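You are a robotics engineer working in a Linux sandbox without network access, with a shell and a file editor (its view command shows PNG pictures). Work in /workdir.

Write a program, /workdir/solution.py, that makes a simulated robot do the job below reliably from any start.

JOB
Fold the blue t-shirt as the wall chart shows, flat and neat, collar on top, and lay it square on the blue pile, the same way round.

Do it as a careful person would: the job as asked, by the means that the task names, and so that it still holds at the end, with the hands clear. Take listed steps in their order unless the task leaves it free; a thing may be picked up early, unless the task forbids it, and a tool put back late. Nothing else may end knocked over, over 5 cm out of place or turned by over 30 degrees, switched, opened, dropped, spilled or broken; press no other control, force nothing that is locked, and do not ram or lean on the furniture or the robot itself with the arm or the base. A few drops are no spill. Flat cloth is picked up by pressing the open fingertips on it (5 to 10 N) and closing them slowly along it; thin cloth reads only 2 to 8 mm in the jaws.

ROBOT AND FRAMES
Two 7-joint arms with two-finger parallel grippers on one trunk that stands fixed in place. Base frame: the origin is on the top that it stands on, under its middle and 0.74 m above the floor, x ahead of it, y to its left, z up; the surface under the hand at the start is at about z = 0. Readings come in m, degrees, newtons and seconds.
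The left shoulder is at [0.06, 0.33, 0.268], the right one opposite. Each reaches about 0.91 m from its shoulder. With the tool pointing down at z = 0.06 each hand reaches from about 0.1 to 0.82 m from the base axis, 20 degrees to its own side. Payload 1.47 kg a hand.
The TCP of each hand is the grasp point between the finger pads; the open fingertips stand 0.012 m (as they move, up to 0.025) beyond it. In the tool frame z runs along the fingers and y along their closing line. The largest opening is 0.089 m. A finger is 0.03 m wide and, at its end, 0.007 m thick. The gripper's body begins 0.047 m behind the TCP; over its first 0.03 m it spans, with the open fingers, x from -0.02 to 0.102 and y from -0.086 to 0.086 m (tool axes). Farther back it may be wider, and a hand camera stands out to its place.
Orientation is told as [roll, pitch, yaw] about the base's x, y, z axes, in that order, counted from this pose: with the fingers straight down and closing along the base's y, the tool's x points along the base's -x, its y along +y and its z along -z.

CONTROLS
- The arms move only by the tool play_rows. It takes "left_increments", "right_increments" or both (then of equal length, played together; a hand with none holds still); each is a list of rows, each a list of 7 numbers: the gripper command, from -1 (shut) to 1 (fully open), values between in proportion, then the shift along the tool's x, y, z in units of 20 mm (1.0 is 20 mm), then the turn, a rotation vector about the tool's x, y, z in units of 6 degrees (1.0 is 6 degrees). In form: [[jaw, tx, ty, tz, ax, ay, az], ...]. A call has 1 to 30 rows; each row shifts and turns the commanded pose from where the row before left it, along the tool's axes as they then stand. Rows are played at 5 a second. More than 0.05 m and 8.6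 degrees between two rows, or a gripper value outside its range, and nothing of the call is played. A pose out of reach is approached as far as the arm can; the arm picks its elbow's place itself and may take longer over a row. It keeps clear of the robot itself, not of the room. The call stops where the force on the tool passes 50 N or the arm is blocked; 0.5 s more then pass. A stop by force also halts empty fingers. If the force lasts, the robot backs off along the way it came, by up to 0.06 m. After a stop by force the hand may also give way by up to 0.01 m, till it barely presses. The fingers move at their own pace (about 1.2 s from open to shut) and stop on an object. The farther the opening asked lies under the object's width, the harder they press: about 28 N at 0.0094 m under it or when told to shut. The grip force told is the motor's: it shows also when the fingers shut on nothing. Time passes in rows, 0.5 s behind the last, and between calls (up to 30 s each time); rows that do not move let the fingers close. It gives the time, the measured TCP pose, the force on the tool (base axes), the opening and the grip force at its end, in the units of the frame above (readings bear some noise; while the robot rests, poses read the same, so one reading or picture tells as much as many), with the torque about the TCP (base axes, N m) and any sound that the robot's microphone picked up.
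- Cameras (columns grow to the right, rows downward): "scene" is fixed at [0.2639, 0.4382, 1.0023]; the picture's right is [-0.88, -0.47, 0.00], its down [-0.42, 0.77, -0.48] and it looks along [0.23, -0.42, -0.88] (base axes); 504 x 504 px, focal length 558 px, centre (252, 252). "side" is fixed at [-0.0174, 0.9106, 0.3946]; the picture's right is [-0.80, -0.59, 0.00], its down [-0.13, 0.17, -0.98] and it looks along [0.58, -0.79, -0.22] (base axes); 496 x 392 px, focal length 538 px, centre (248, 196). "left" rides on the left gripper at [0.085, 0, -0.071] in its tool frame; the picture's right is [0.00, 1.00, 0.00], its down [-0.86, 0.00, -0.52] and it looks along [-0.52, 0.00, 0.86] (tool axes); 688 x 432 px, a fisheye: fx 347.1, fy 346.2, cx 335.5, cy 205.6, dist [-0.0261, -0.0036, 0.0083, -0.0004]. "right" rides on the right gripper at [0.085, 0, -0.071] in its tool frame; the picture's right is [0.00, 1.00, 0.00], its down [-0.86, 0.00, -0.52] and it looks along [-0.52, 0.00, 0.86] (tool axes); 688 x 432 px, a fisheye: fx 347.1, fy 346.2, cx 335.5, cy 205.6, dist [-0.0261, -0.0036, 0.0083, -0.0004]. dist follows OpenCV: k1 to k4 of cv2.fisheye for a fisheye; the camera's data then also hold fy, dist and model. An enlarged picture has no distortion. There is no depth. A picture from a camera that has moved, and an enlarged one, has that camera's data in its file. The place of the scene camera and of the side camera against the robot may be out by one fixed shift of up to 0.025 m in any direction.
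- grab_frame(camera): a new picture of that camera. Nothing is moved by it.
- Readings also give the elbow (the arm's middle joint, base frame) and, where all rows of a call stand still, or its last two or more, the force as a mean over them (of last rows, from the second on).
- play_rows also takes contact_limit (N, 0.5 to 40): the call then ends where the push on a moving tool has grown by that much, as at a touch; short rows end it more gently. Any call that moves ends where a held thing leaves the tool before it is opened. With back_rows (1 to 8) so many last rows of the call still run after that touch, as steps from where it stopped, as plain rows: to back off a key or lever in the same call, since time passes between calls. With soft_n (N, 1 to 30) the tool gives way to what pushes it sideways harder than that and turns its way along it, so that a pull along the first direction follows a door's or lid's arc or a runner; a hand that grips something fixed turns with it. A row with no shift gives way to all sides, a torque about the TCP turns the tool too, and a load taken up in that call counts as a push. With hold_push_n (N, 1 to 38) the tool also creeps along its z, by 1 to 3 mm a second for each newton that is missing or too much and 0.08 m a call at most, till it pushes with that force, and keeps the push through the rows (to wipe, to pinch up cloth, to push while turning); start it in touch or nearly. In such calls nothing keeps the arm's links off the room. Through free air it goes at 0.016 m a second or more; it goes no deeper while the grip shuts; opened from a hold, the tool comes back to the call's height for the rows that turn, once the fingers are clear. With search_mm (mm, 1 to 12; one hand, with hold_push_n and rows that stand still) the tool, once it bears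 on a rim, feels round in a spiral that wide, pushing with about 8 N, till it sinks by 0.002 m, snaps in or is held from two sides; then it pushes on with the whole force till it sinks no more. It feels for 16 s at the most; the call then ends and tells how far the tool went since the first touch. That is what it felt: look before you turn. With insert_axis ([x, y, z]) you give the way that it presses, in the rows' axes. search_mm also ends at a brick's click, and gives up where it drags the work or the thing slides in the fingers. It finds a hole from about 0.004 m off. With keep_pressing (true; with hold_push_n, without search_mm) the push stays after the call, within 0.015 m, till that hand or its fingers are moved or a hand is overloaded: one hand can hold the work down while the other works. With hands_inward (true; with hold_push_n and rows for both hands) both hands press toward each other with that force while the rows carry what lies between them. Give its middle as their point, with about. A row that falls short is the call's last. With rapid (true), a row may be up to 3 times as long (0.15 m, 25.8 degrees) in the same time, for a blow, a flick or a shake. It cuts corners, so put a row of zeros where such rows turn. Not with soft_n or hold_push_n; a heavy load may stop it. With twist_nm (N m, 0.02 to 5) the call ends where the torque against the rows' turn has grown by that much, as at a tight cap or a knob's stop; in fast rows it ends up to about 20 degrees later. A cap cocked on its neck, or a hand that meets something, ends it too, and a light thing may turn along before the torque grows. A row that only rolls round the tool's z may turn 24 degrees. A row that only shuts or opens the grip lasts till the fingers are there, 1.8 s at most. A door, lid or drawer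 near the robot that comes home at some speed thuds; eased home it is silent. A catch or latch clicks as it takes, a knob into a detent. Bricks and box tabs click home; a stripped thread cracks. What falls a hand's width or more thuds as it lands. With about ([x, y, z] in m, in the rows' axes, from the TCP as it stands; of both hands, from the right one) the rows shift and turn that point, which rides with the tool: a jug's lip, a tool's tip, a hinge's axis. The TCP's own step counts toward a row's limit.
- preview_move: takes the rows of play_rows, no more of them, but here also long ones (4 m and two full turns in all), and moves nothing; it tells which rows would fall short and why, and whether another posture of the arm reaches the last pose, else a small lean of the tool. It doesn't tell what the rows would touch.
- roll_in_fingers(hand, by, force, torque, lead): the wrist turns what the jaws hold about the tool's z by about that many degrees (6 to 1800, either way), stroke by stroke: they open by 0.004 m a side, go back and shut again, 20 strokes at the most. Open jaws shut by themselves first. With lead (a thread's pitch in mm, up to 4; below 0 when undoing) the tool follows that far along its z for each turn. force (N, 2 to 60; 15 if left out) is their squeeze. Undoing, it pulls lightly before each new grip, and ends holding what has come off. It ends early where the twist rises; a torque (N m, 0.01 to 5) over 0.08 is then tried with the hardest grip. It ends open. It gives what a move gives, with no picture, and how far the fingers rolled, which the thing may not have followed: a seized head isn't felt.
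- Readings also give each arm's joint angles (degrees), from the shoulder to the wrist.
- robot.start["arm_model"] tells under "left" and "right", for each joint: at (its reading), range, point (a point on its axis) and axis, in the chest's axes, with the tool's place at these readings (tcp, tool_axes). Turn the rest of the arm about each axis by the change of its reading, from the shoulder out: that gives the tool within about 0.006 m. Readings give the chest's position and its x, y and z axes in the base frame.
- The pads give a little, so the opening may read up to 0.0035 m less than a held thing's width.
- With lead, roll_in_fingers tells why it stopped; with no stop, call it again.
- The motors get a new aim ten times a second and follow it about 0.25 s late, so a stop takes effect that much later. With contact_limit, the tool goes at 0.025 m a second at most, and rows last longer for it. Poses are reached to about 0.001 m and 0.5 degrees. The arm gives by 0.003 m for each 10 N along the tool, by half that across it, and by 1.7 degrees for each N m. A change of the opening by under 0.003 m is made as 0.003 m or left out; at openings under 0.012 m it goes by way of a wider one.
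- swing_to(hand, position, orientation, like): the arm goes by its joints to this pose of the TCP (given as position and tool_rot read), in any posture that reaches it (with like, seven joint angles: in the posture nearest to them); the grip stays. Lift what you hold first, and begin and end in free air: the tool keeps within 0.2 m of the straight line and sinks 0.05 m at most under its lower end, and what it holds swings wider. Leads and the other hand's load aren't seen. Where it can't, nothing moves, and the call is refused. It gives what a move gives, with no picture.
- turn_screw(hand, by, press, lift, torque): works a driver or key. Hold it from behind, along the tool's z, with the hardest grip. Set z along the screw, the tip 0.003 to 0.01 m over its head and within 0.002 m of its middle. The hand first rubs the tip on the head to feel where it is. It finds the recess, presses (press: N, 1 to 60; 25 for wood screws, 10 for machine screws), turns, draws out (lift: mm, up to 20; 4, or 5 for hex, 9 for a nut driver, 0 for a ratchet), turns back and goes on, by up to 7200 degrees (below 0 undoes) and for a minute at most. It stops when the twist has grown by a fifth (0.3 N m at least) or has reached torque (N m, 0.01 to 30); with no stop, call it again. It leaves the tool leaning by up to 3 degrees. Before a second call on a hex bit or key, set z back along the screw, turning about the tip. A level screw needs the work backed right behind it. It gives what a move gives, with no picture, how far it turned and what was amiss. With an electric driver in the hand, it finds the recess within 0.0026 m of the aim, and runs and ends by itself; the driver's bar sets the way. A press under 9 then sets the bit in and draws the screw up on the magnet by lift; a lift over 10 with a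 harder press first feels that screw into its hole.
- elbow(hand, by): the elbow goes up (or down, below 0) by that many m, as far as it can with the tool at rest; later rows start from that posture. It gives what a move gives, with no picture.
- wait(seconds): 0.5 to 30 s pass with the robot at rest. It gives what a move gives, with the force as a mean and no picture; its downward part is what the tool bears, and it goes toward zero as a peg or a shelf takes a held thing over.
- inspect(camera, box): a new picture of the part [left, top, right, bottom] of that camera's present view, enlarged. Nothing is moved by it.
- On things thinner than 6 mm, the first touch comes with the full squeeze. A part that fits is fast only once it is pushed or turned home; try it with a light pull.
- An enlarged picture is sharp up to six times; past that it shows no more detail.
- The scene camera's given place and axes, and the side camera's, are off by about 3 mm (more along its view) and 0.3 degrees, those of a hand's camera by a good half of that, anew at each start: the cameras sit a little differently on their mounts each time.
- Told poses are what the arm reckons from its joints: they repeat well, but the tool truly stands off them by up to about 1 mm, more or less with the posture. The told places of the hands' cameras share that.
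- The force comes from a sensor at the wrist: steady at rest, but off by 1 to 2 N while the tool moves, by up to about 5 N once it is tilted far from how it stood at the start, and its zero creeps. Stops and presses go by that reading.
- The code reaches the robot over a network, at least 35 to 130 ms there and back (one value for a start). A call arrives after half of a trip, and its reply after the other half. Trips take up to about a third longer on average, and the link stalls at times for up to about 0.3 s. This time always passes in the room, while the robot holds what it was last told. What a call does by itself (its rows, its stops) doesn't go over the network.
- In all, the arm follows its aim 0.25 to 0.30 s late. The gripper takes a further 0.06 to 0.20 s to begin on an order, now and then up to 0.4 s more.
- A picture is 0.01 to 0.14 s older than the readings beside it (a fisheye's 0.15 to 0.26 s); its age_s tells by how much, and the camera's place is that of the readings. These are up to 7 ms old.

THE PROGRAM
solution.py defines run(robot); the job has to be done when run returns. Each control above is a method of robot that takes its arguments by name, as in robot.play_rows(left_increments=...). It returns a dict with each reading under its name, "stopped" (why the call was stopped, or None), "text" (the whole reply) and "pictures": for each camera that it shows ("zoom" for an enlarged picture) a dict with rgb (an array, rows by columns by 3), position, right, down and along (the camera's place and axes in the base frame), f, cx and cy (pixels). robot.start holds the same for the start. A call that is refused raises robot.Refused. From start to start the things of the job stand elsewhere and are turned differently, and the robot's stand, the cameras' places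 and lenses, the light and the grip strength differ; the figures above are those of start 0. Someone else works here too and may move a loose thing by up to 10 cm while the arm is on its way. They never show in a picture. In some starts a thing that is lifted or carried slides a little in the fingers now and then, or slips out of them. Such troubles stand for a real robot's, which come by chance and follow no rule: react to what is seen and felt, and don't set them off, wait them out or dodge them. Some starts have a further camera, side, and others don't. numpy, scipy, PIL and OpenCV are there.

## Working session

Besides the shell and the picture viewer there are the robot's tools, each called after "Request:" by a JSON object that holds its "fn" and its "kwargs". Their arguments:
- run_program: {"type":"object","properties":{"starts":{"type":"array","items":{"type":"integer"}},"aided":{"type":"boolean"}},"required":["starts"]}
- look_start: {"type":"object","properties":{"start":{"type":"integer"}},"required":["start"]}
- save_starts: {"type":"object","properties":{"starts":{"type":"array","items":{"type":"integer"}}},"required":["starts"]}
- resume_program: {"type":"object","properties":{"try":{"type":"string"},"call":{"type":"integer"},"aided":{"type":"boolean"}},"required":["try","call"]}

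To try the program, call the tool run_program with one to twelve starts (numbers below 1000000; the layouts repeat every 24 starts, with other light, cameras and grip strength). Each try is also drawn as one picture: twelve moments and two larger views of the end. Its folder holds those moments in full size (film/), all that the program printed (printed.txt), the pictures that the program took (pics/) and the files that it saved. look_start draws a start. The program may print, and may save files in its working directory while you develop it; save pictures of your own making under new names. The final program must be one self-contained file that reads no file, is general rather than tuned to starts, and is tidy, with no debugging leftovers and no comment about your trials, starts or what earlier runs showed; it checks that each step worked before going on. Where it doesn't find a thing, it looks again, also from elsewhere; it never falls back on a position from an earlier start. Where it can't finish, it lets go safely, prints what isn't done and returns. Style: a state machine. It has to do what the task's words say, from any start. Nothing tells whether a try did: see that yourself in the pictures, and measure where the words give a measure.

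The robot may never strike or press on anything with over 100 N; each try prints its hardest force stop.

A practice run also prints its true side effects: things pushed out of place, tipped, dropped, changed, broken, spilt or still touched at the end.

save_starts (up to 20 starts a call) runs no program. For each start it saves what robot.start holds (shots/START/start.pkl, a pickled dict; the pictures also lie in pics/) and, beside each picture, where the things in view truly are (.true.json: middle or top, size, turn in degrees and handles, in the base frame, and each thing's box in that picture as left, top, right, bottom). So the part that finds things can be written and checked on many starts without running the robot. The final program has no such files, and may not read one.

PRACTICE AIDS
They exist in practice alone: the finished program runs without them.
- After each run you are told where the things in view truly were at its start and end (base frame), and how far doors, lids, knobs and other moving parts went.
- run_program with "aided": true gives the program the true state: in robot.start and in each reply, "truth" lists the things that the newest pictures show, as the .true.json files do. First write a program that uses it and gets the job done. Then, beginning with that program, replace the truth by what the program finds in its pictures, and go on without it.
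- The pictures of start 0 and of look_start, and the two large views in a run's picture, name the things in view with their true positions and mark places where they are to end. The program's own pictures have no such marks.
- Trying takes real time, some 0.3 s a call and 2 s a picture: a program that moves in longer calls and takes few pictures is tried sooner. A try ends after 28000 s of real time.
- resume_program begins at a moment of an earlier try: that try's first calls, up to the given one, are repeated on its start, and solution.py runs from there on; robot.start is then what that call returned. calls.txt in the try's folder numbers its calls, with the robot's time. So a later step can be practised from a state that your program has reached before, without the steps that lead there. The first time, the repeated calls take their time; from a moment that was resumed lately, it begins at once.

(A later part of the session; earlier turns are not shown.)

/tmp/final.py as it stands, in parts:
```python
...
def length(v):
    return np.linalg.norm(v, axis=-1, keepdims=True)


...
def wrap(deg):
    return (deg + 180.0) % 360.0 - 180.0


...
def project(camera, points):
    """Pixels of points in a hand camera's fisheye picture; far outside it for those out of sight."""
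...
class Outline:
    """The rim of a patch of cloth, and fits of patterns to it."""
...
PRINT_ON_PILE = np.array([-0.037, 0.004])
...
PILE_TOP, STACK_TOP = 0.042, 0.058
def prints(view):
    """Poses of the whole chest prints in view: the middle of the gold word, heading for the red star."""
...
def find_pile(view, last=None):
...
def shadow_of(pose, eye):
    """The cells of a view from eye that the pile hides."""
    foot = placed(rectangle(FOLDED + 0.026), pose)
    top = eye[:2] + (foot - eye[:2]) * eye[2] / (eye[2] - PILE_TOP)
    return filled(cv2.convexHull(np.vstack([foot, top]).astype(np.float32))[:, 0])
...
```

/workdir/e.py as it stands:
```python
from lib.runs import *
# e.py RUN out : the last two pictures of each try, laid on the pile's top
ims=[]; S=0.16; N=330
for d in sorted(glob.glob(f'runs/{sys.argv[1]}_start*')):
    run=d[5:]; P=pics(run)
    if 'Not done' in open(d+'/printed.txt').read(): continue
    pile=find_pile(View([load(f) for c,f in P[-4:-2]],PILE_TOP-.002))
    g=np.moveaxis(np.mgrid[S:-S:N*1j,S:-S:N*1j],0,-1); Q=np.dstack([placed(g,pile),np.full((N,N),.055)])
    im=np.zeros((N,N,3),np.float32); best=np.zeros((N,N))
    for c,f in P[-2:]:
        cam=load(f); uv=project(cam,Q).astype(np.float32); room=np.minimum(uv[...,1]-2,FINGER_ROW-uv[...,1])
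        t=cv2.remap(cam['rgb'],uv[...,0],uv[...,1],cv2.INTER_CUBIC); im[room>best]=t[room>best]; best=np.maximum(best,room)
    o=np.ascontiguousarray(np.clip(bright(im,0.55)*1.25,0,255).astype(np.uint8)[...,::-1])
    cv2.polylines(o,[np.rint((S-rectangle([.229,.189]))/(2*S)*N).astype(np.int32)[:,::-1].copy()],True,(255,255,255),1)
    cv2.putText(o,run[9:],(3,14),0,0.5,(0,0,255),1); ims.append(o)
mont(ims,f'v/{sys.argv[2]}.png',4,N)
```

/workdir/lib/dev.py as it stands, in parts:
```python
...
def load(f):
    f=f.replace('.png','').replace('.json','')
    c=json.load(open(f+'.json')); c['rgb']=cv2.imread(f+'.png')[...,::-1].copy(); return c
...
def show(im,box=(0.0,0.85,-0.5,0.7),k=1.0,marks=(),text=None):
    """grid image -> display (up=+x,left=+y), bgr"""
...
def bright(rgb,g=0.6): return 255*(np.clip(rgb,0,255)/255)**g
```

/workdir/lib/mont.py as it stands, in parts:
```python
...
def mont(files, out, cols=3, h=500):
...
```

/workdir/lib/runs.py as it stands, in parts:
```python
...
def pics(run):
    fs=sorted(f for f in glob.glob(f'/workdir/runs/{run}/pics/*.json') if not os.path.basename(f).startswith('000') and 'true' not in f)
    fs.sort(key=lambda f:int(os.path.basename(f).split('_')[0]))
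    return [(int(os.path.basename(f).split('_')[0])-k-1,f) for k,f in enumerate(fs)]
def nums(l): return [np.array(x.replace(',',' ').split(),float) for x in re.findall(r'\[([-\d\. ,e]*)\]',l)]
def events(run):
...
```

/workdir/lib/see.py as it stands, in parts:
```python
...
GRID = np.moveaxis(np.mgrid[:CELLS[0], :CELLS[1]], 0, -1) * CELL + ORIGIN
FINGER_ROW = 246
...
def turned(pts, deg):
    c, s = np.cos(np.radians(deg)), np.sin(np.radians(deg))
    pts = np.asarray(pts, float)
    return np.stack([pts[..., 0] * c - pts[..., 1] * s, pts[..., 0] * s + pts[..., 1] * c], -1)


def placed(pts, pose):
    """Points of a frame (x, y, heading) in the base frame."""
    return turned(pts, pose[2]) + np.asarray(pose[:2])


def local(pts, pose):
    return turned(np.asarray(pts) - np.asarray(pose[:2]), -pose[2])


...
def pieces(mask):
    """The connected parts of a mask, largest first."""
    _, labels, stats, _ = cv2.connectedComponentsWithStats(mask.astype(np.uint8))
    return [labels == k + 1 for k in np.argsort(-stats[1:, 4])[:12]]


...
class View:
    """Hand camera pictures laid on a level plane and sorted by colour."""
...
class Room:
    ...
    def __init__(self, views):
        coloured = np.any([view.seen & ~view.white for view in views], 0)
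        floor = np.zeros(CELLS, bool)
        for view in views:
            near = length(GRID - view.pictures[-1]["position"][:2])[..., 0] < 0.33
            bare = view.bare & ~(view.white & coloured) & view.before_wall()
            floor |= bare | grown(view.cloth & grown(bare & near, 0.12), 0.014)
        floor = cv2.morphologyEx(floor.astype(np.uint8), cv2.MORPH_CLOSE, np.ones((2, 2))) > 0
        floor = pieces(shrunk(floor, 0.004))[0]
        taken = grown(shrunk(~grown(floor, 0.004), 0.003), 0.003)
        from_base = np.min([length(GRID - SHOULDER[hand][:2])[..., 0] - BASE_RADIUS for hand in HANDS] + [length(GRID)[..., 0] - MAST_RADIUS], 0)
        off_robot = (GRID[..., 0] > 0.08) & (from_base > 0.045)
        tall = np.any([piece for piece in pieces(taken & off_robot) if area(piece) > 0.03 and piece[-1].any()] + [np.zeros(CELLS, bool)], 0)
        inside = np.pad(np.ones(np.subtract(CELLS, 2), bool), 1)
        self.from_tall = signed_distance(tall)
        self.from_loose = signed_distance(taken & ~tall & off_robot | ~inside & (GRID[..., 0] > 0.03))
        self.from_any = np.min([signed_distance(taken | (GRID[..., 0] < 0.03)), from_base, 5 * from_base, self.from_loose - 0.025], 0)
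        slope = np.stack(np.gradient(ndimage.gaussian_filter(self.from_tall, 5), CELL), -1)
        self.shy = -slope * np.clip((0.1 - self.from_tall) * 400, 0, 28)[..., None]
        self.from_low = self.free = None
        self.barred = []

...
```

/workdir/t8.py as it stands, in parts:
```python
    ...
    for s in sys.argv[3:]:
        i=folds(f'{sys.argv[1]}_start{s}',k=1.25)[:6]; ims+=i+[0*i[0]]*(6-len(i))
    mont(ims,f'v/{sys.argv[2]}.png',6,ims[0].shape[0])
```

View /workdir/runs/023_start1015/film.png

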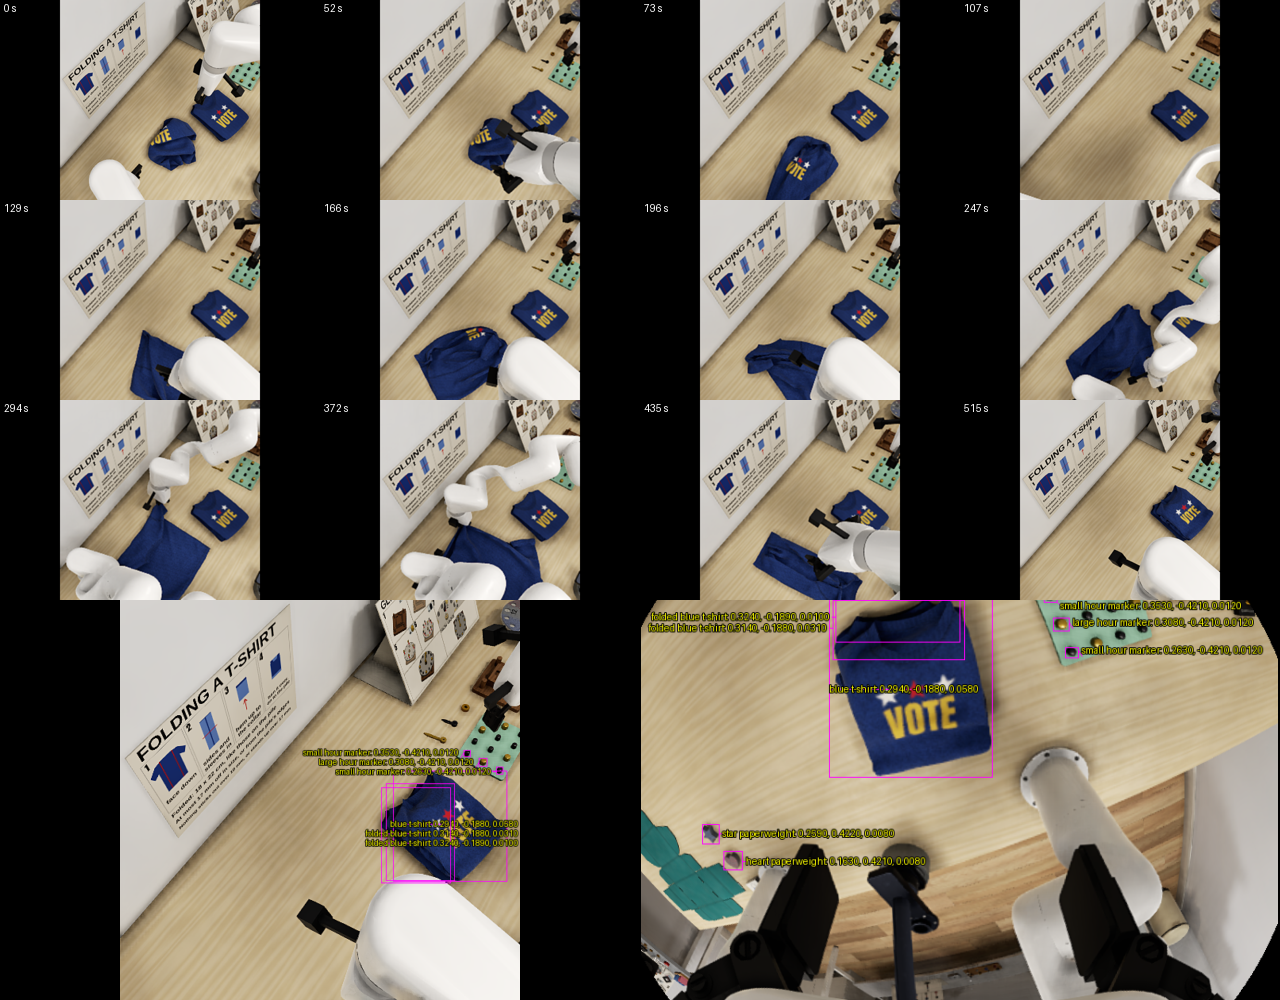

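```bash
cd /workdir; cat lib/runs.py; cat t.py | head -40; python3 - <<'E'
for s in (1015,1019):
    L=[l.split() for l in open(f'runs/023_start{s}/calls.txt')]
    out='';k=0
    for l in L:
        n=l[3]
        if n=='grab_frame':
            k+=1
            if k%2==0: out+=f' <look{k//2-1} #{l[0]} {l[1]}s>\n'
        else: out+={'play_rows':'p','swing_to':'S','preview_move':'?'}[n]+(''.join(l[4:]))
    print(s); print(out)
E
```

```text
from lib.dev import *
def pics(run):
    fs=sorted(f for f in glob.glob(f'/workdir/runs/{run}/pics/*.json') if not os.path.basename(f).startswith('000') and 'true' not in f)
    fs.sort(key=lambda f:int(os.path.basename(f).split('_')[0]))
    return [(int(os.path.basename(f).split('_')[0])-k-1,f) for k,f in enumerate(fs)]
def nums(l): return [np.array(x.replace(',',' ').split(),float) for x in re.findall(r'\[([-\d\. ,e]*)\]',l)]
def events(run):
    P=pics(run); out=[]; n=0; k=0
    for l in open(f'/workdir/runs/{run}/log.txt'):
        if l[0]=='#': n=int(l.split()[0][1:]); k+=l.split()[3].endswith('/pictures')
        if l.startswith(('LOOK','END')):
            m=re.search(r'(\[\[.*\]\]) (\[.*\]) (\S+) (\S+)',l) if l[0]=='L' else None
            T=(np.array(ast.literal_eval(m[1])),np.array(ast.literal_eval(m[2])),float(m[3]),float(m[4])) if m else None
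            if l[0]=='E':
                t=[t for t in ast.literal_eval(l[4:]) if t['name']=='blue t-shirt']
                if t: t=t[0]; T=(np.array(t['own_corners']),np.array(t['neck']),t['lies_open'],t['top_z'])
            out.append(dict(n=n,pair=[f for c,f in P[k-2:k]],T=T,lines=[l],calls=[],pile=nums(l)[0] if l[0]=='L' else out[-1]['pile']))
        elif out: out[-1]['calls' if l[0]=='#' else 'lines'].append(l); 
    return out
def tile(run,i,e,k=0.8,box=(0.05,0.78,-0.3,0.55)):
    v=View([load(f) for f in e['pair']]); T=e['T']
    marks=[(T[0][0],(0,0,255)),(T[0][1],(0,0,255)),(T[0][2],(0,255,0)),(T[0][3],(0,255,0)),(T[1],(0,255,255))] if T else []
    marks=[(p[:2],c) for p,c in marks]; a=[]; sc=''
    for l in e['lines']:
        w=l.split()
        if w[0]=='JUDGE': sc=w[1][:4]
        if w[0] in('RELAY','FOLD'): a.append(' '.join(w[1:2]) if w[0]=='RELAY' else 'F'+w[1])
        elif w[0] in('STRING','DRAW','TURN','SHIFT','LOST','MISSED','MISHAP'): a.append(w[0][:4])
    for l in e['calls']:
        if '/take' in l or ' take ' in l:
            for m in re.finditer(r'\| [lr] \[([^\]]*)\] \[[^\]]*\] F\[[^\]]*\] w([\d\.]+)',l):
                p=np.array(m[1].split(),float)
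                if float(m[2])<20 and p[2]<0.08: marks.append((p[:2],(255,255,255)))
    return show(bright(v.rgb),box=box,k=k,marks=marks,text=f'{run[9:]} i{i} #{e["n"]} {sc}\n'+' '.join(a))
from lib.runs import *
# t.py RUN out start[:first[:last]] ...
ims=[]; k=float(os.environ.get('K',0.75)); cols=int(os.environ.get('C',6))
for a in sys.argv[3:]:
    w=a.split(':'); run=f'{sys.argv[1]}_start{w[0]}'; E=list(enumerate(events(run)))
    if len(w)>1: E=E[int(w[1]):int(w[2])+1 if len(w)>2 else None]
    ims+=[tile(run,i,e,k) for i,e in E]
mont(ims,f'v/{sys.argv[2]}.png',cols,ims[0].shape[0])
1015
pSSpp <look0 #7 13.4s>
ppp <look1 #12 18.7s>
ppp <look2 #17 53.8s>
p?SppppppppSpp <look3 #33 84.3s>
p?SSppppppppSpp <look4 #50 123.7s>
p?SSpppppppppp <look5 #66 157.6s>
pS?SSppppppppSSpp <look6 #85 199.6s>
p?????SppppppppSSpp <look7 #106 240.4s>
p?ppppppppSSpp <look8 #122 273.4s>
p?SSppppppppSSpp <look9 #140 307.4s>
p?SppppppppSSpp <look10 #157 347.8s>
p?SppppppppSSpp <look11 #174 386.7s>
p?SSpppppppSpp <look12 #190 413.6s>
p?SpppppppSpp <look13 #205 437.1s>
p?SSpppppppSSpp <look14 #222 472.6s>
pSpp <look15 #228 479.2s>
p?SSpppppppSSpp <look16 #245 513.8s>
p
1019
pSSpp <look0 #7 12.8s>
ppp <look1 #12 18.0s>
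ppp <look2 #17 52.9s>
p?SppppppppSpp <look3 #33 82.0s>
p?SSppppppppSSpp <look4 #51 118.5s>
pS?SppppppppSpp <look5 #68 150.0s>
p??SSppppppppSpp <look6 #86 183.8s>
pS?ppppppppSSpp <look7 #103 222.7s>
p?SSppppSSpp <look8 #117 249.3s>
p?SSpppppppppp <look9 #133 282.1s>
pS?SppppppppSSpp <look10 #151 321.6s>
pS?SppppppppSSpp <look11 #169 359.7s>
p?SSppppppppSSpp <look12 #187 400.8s>
pS?SSppppppppSSpp <look13 #206 438.3s>
p?ppppppppSSpp <look14 #222 470.3s>
pS?SSpppppppSSpp <look15 #240 498.7s>
pS?SSpppppppSSpp <look16 #258 526.2s>
p?SSpppppppSSpp <look17 #275 555.1s>
pS?SSpppppppSSpp <look18 #293 584.4s>
p?SpppppppSpp <look19 #308 609.7s>
ppp <look20 #313 614.4s>
p?SpppppppSpp <look21 #328 636.6s>
pSpp <look22 #334 643.2s>
p?SppppppppSSpp <look23 #351 674.6s>
p
```

```bash
cd /workdir; cat > t54.py <<'E'
from lib.runs import *
# t54.py RUN out start:i0:i1 ... : top views of a try without a log
ims=[]; k=float(os.environ.get('K',0.75)); cols=int(os.environ.get('C',6))
for a in sys.argv[3:]:
    w=a.split(':'); P=pics(f'{sys.argv[1]}_start{w[0]}')
    for i in range(int(w[1]),min(int(w[2])+1,len(P)//2)):
        v=View([load(f) for c,f in P[2*i:2*i+2]])
        ims.append(show(bright(v.rgb),box=(0.05,0.78,-0.35,0.5),k=k,marks=[],text=f'{w[0]} i{i}'))
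mont(ims,f'v/{sys.argv[2]}.png',cols,ims[0].shape[0])
E
OMP_NUM_THREADS=1 K=0.85 C=4 python3 t54.py 023 a 1015:3:14
```

```text
(no output)
```

View /workdir/v/a.png

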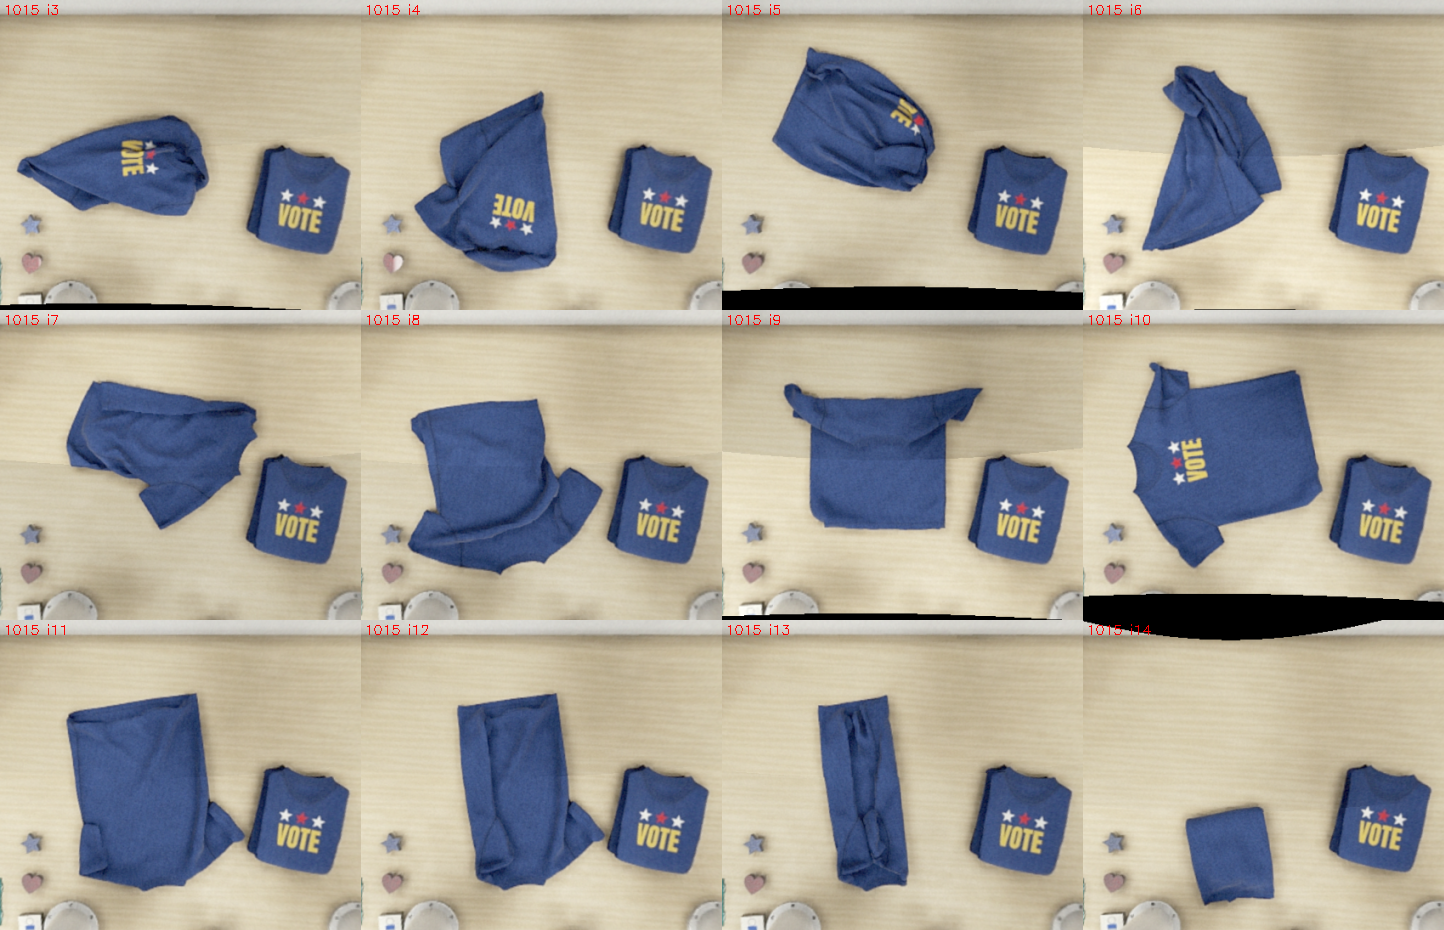

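```bash
cd /workdir; sed -e 's/N=330/N=480/; s/S=0.16/S=0.14/' -e "s/    run=d\[5:\]; P=pics(run)/    run=d[5:]; P=pics(run)\n    if run[9:] not in sys.argv[3:]: continue/" -e "s/,4,N)/,3,N)/" e.py > e5.py; OMP_NUM_THREADS=1 python3 e5.py 023 b 1015 1016 1018 1019 1021 1023; OMP_NUM_THREADS=1 K=0.7 C=6 python3 t54.py 023 a 1019:3:21
```

```text
(no output)
```

View /workdir/v/b.png

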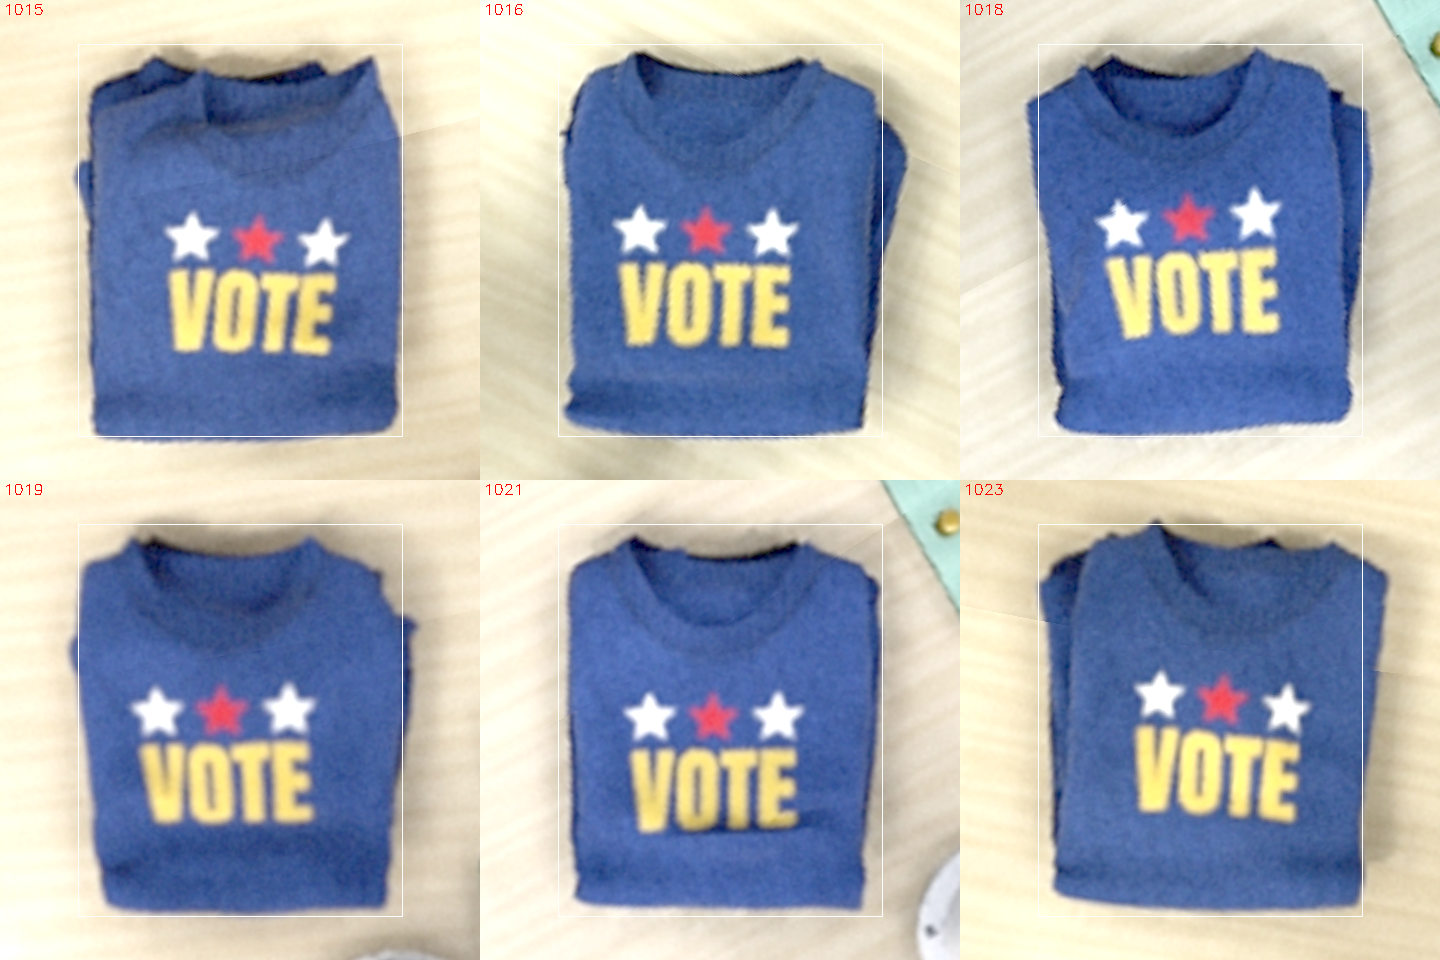

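View /workdir/v/a.png

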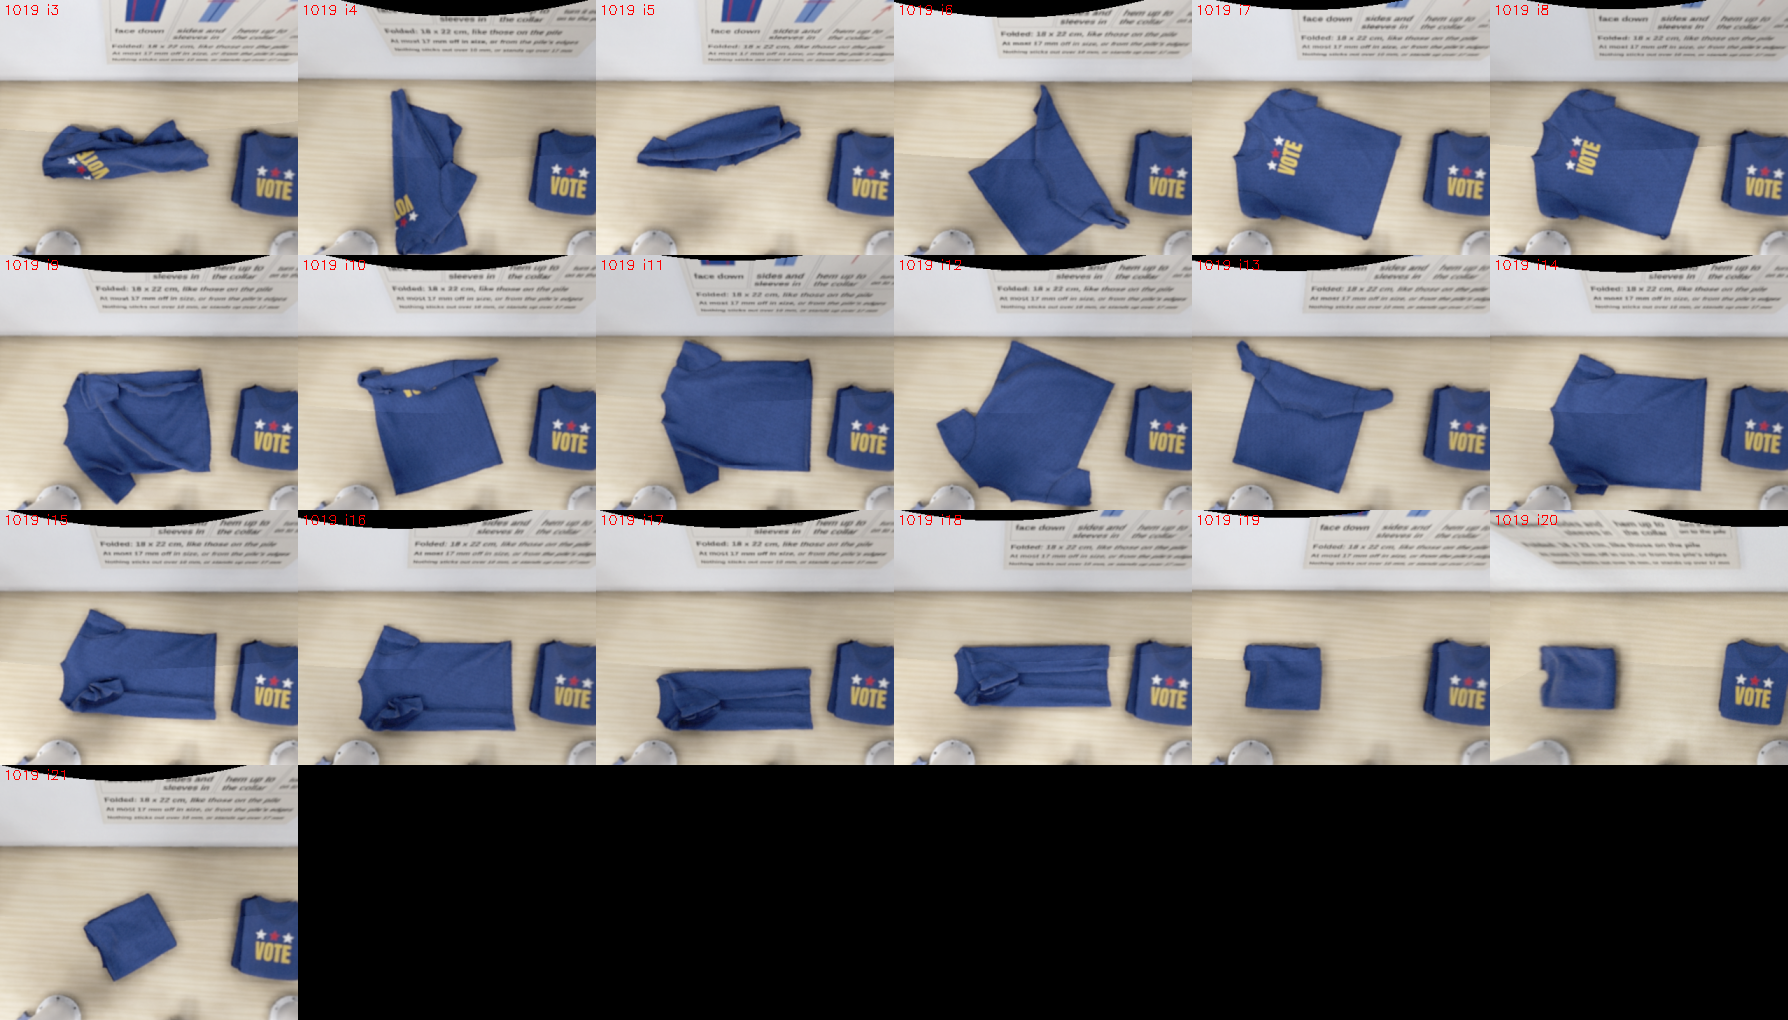

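```bash
cd /workdir; cat > t55.py <<'E'
from lib.runs import *
# t55.py RUN out starts : the strip, the packet and the stack, each upright
ims=[]; N=300
def warp(fs,pose,S,z):
    g=np.moveaxis(np.mgrid[S:-S:N*1j,S:-S:N*1j],0,-1); Q=np.dstack([placed(g,pose),np.full((N,N),z)])
    im=np.zeros((N,N,3),np.float32); best=np.zeros((N,N))
    for f in fs:
        cam=load(f); uv=project(cam,Q).astype(np.float32); room=np.minimum(uv[...,1]-2,FINGER_ROW-uv[...,1])
        t=cv2.remap(cam['rgb'],uv[...,0],uv[...,1],cv2.INTER_CUBIC); im[room>best]=t[room>best]; best=np.maximum(best,room)
    return np.ascontiguousarray(np.clip(bright(im,0.55)*1.25,0,255).astype(np.uint8)[...,::-1])
for s in sys.argv[3:]:
    run=f'{sys.argv[1]}_start{s}' if '_' not in s else s.replace('_','_start'); P=[f for c,f in pics(run)]; L=[P[i:i+2] for i in range(0,len(P),2)]
    pile=find_pile(View([load(f) for f in L[-2]],PILE_TOP-.002)); row=[]
    got={}
    for fs in L[-3:-9:-1]:
        v=View([load(f) for f in fs],0.006); m=pieces(ndimage.binary_opening(v.cloth&~shadow_of(pile,np.array(load(fs[-1])['position']))))[0]
        (cx,cy),(a,b),ang=cv2.minAreaRect(GRID[m].astype(np.float32))
        if a<b: a,b,ang=b,a,ang+90
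        kind='packet' if a<0.26 else 'strip' if b<0.22 else 'half' if b<0.36 else 'flat'
        if 'right' in fs[0] or kind in got: continue
        if abs(wrap(ang-180))>90: ang+=180
        got[kind]=warp(fs,[cx,cy,ang],0.16 if kind=='packet' else 0.26,0.006)
    row=[got.get(k,np.zeros((N,N,3),np.uint8)) for k in('flat','half','strip','packet')]+[warp(L[-1],pile,0.16,0.055)]
    cv2.putText(row[0],s,(3,14),0,0.5,(0,0,255),1); ims+=row
mont(ims,f'v/{sys.argv[2]}.png',5,N)
E
OMP_NUM_THREADS=1 python3 t55.py 023 a 1015 1016 1018 1023 022_1007
```

```text
(no output)
```

View /workdir/v/a.png

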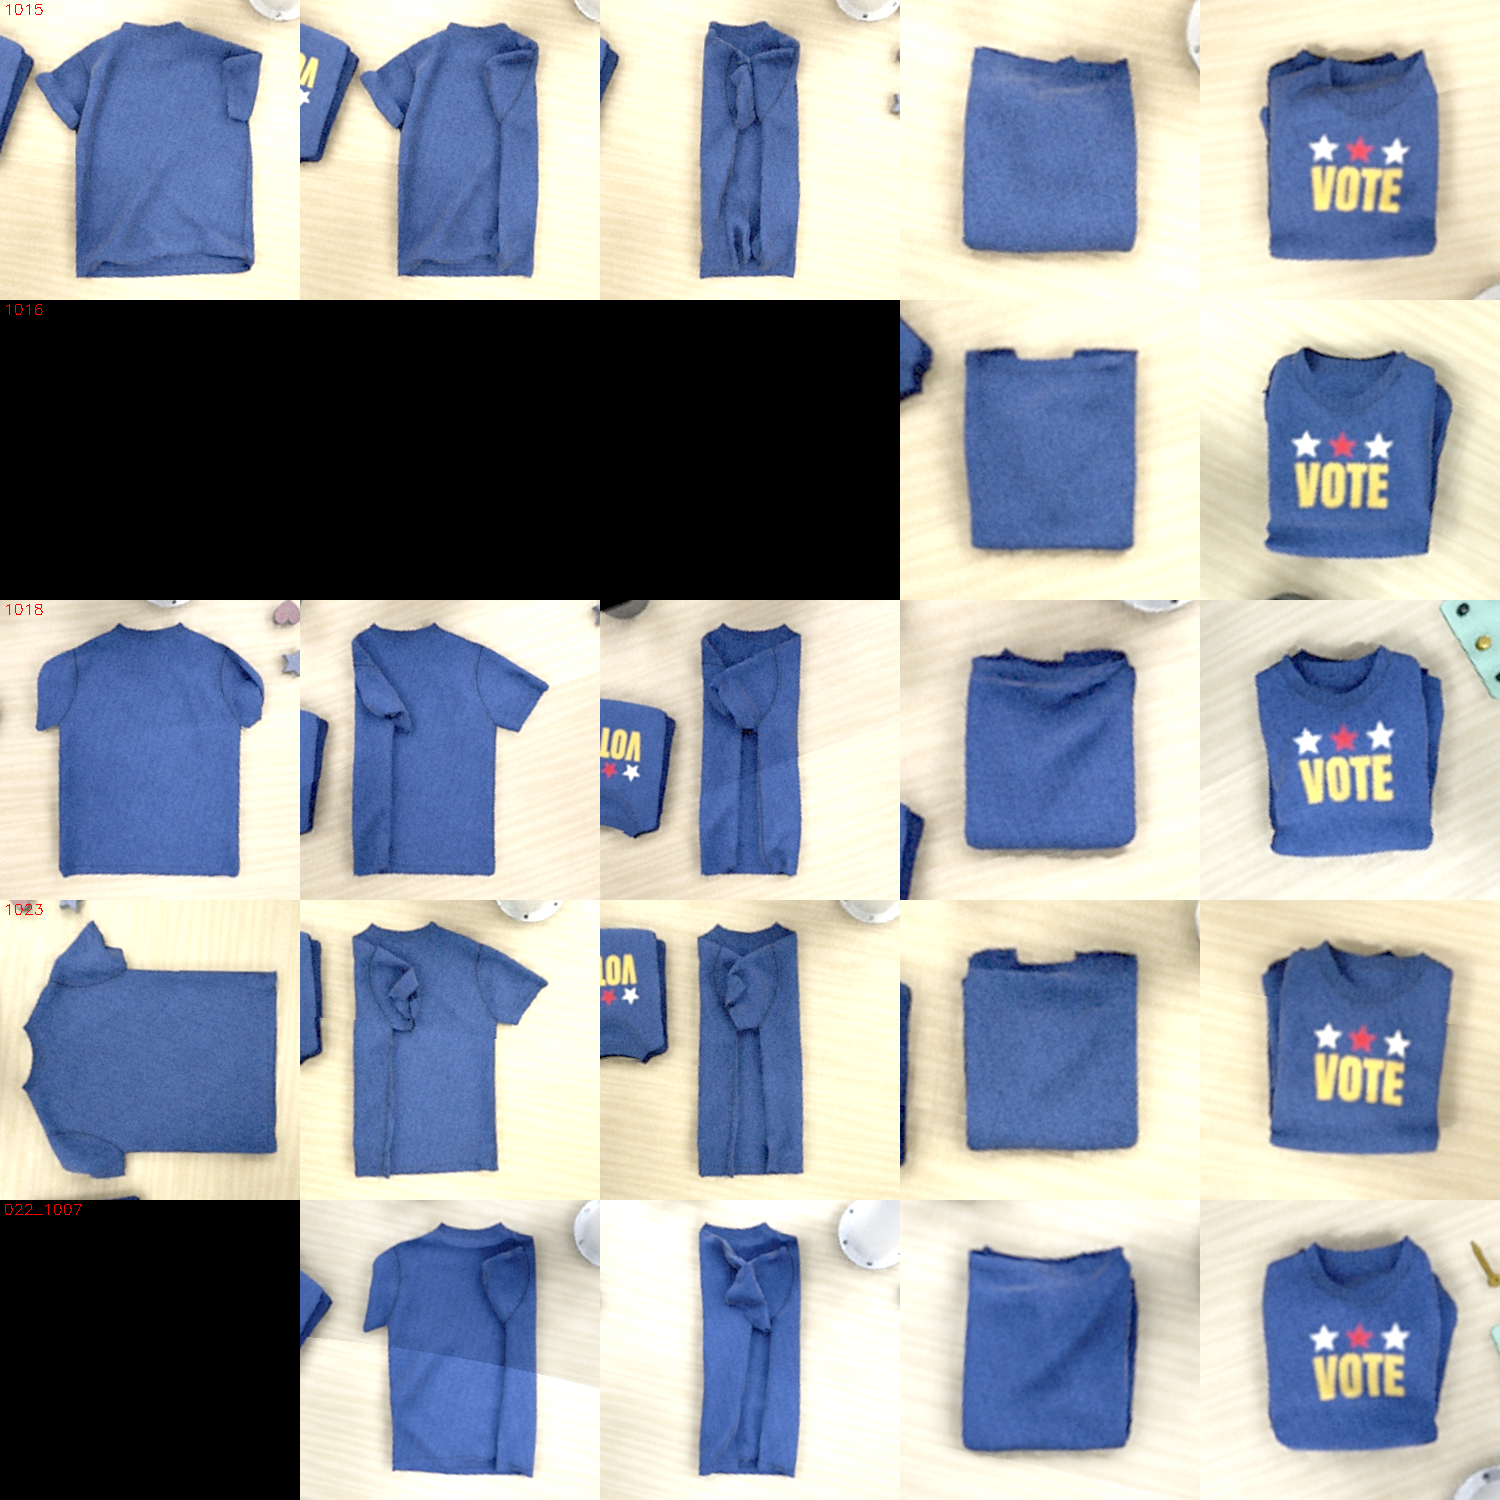

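```bash
cd /workdir; cat > t56.py <<'E'
from lib.runs import *
# hem corners and neck before and after the turn-over (aided logs)
for d in sorted(glob.glob('runs/02[01]_start*')):
    run=d[5:]; E=events(run)
    if not E[-1]['lines'][0].startswith('END') or E[-1]['T'] is None: continue
    a,b=E[-2],E[-1]; t=[l for l in a['lines'] if l.startswith('TURN')]
    if not t or a['T'] is None: continue
    pose,pile=nums(t[-1])[:2]
    h0=local(a['T'][0][:2,:2],pose)*[1,-1]; n0=local(a['T'][1][:2],pose)*[1,-1]; h1=local(b['T'][0][:2,:2],pile); n1=local(b['T'][1][:2],pile)
    s0=local(a['T'][0][2:,:2],pose)*[1,-1]; s1=local(b['T'][0][2:,:2],pile)
    o=np.argsort(-h1[:,1]); mid=local(placed((0.33,0),pose),pile); r=lambda v:np.round(np.array(v)*1000).astype(int)
    print(run[4:],'pk',r(mid),int(wrap(pose[2]-pile[2]-180)),'pile',int(pile[2]),'| hem y',r(h0[o,1]),'->',r(h1[o,1]),'x',r(h0[o,0]-n0[0]),'->',r(h1[o,0]-n1[0]),'| neck y',r(n0[1]),r(n1[1]),'top',a['T'][3],b['T'][3])
E
OMP_NUM_THREADS=1 python3 t56.py
```

```text
start72 pk [-268  135] 40 pile -30 | hem y [ 28 -40] -> [ 40 -62] x [ 5 11] -> [-28  -6] | neck y -4 7 top 0.034 0.079
start74 pk [-245  229] 10 pile 33 | hem y [ 24 -32] -> [ 35 -36] x [17  9] -> [ -4 -14] | neck y 1 -11 top 0.039 0.078
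start75 pk [173 242] -29 pile 28 | hem y [ 29 -34] -> [ 58 -36] x [ -9 -11] -> [-31 -47] | neck y -9 -8 top 0.038 0.079
start78 pk [118 340] -66 pile -4 | hem y [  7 -50] -> [ 38 -67] x [22 35] -> [4 0] | neck y 3 -1 top 0.036 0.078
start81 pk [111 332] -18 pile 22 | hem y [  7 -44] -> [ 49 -60] x [-27  -1] -> [-26 -18] | neck y -6 -7 top 0.042 0.081
start85 pk [-171  324] 31 pile -29 | hem y [ 23 -27] -> [ 45 -49] x [13 15] -> [-14 -17] | neck y -10 -10 top 0.04 0.081
start91 pk [ 65 224] -5 pile 6 | hem y [ 40 -44] -> [ 39 -59] x [19 28] -> [ 0 -4] | neck y -11 -10 top 0.042 0.083
start94 pk [-135  277] -1 pile 2 | hem y [ 42 -43] -> [ 69 -60] x [  6 -13] -> [-28 -38] | neck y -5 4 top 0.036 0.078
start100 pk [-55 249] -2 pile 4 | hem y [ 29 -31] -> [ 62 -45] x [13 22] -> [-24   3] | neck y 10 16 top 0.045 0.077
start104 pk [254  70] -44 pile 24 | hem y [ 19 -57] -> [ 38 -96] x [17 19] -> [ -4 -22] | neck y 7 -14 top 0.03 0.076
start107 pk [ -9 292] -50 pile -8 | hem y [ 22 -48] -> [ 57 -78] x [ 6 11] -> [-10 -28] | neck y -3 -28 top 0.038 0.08
start111 pk [-11 255] 2 pile 9 | hem y [ 36 -39] -> [ 30 -50] x [17 18] -> [-16  -6] | neck y -21 -19 top 0.039 0.084
start112 pk [-276   89] 46 pile 17 | hem y [ 38 -45] -> [ 38 -65] x [4 8] -> [-23 -42] | neck y -11 -36 top 0.048 0.077
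start113 pk [-238  289] 19 pile -8 | hem y [ 44 -39] -> [ 50 -52] x [1 7] -> [-14 -22] | neck y -16 -17 top 0.04 0.08
start116 pk [-20 233] -14 pile 31 | hem y [ 33 -42] -> [ 60 -51] x [14 25] -> [-2 -3] | neck y -11 -14 top 0.035 0.074
start117 pk [-93 234] 15 pile -14 | hem y [ 31 -37] -> [ 46 -66] x [12 16] -> [ 2 -5] | neck y -1 -3 top 0.04 0.082
start136 pk [-245  101] 13 pile 18 | hem y [ 29 -26] -> [ 46 -39] x [42 25] -> [ 22 -21] | neck y 0 7 top 0.034 0.084
```

```bash
cd /workdir; cat > t57.py <<'E'
from lib.runs import *
import pickle
out=[]
for d in sorted(glob.glob('runs/02[0-3]_start*')):
    run=d[5:]; P=[f for c,f in pics(run)]; L=[P[i:i+2] for i in range(0,len(P),2)]
    if 'Not done' in open(d+'/printed.txt').read() or 'right' not in L[-1][0]: continue
    pile=find_pile(View([load(f) for f in L[-2]],PILE_TOP-.002))
    v=View([load(f) for f in L[-1]],0.058)
    offs=[np.r_[local(p[:2],pile)-PRINT_ON_PILE,wrap(p[2]-pile[2])] for p in prints(v)]
    if pile is None or not offs: print(run,'none'); continue
    rim=local(Outline(pieces(v.cloth&(length(GRID-pile[:2])[...,0]<0.25))[0]).pts,pile)
    out.append((run,pile,offs[0],rim,L[-1]))
pickle.dump(out,open('/tmp/ends.pkl','wb'))
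E
OMP_NUM_THREADS=1 python3 t57.py; cat > t58.py <<'E'
from lib.runs import *
import pickle
R=[]
for run,pile,off,rim,fs in pickle.load(open('/tmp/ends.pkl','rb')):
    q=turned(rim,-off[2]/2); m=[]
    for side in (1,-1):
        f=np.array([(side*q[np.abs(q[:,0]-u)<0.004,1]).max() for u in np.arange(-0.09,0.085,0.005)])
        m.append(f.max()-np.median(f))
    top=local(rim,[0,off[1],0]); top=turned(top-PRINT_ON_PILE,-off[2])+PRINT_ON_PILE
    past=np.minimum(np.abs(top[:,1])-0.091,np.abs(rim[:,1])-0.089+0.01).max()
    R.append((max(m),past,np.abs(rim[:,1]).max()-0.0945,np.ptp(rim[:,1]),run,pile,fs))
R.sort(key=lambda r:-r[0]-r[1]); ims=[]; N=240; S=0.14
for a,b,c,w,run,pile,fs in R[:24]:
    g=np.moveaxis(np.mgrid[S:-S:N*1j,S:-S:N*1j],0,-1); Q=np.dstack([placed(g,pile),np.full((N,N),.055)])
    im=np.zeros((N,N,3),np.float32); best=np.zeros((N,N))
    for f in fs:
        cam=load(f); uv=project(cam,Q).astype(np.float32); room=np.minimum(uv[...,1]-2,FINGER_ROW-uv[...,1])
        t=cv2.remap(cam['rgb'],uv[...,0],uv[...,1],cv2.INTER_CUBIC); im[room>best]=t[room>best]; best=np.maximum(best,room)
    o=np.ascontiguousarray(np.clip(bright(im,0.55)*1.25,0,255).astype(np.uint8)[...,::-1])
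    cv2.putText(o,f'{run[9:]} {a*1e3:.0f} {b*1e3:.0f} {c*1e3:.0f} {w*1e3:.0f}',(3,14),0,0.5,(0,0,255),1); ims.append(o)
print(len(R),[(r[4][9:],round(r[0]*1e3),round(r[1]*1e3)) for r in R[24:]])
mont(ims,'v/a.png',6,N)
E
OMP_NUM_THREADS=1 python3 t58.py; grep -n grab runs/023_start1016/calls.txt | tail -8
```

```text
40 [('117', 8, 6), ('1020', 7, 7), ('72', 4, 9), ('1022', 4, 9), ('74', 4, 9), ('1013', 5, 7), ('1017', 5, 7), ('1005', 6, 5), ('85', 3, 6), ('1000', 4, 5), ('1021', 3, 6), ('111', 1, 7), ('91', 4, 3), ('81', 3, 4), ('136', 3, 3), ('1008', 2, 4)]
288:288 581.0 s grab_frame
290:290 582.8 s grab_frame
305:305 608.9 s grab_frame
307:307 610.6 s grab_frame
310:310 614.0 s grab_frame
312:312 615.8 s grab_frame
327:327 648.6 s grab_frame
329:329 650.4 s grab_frame
```

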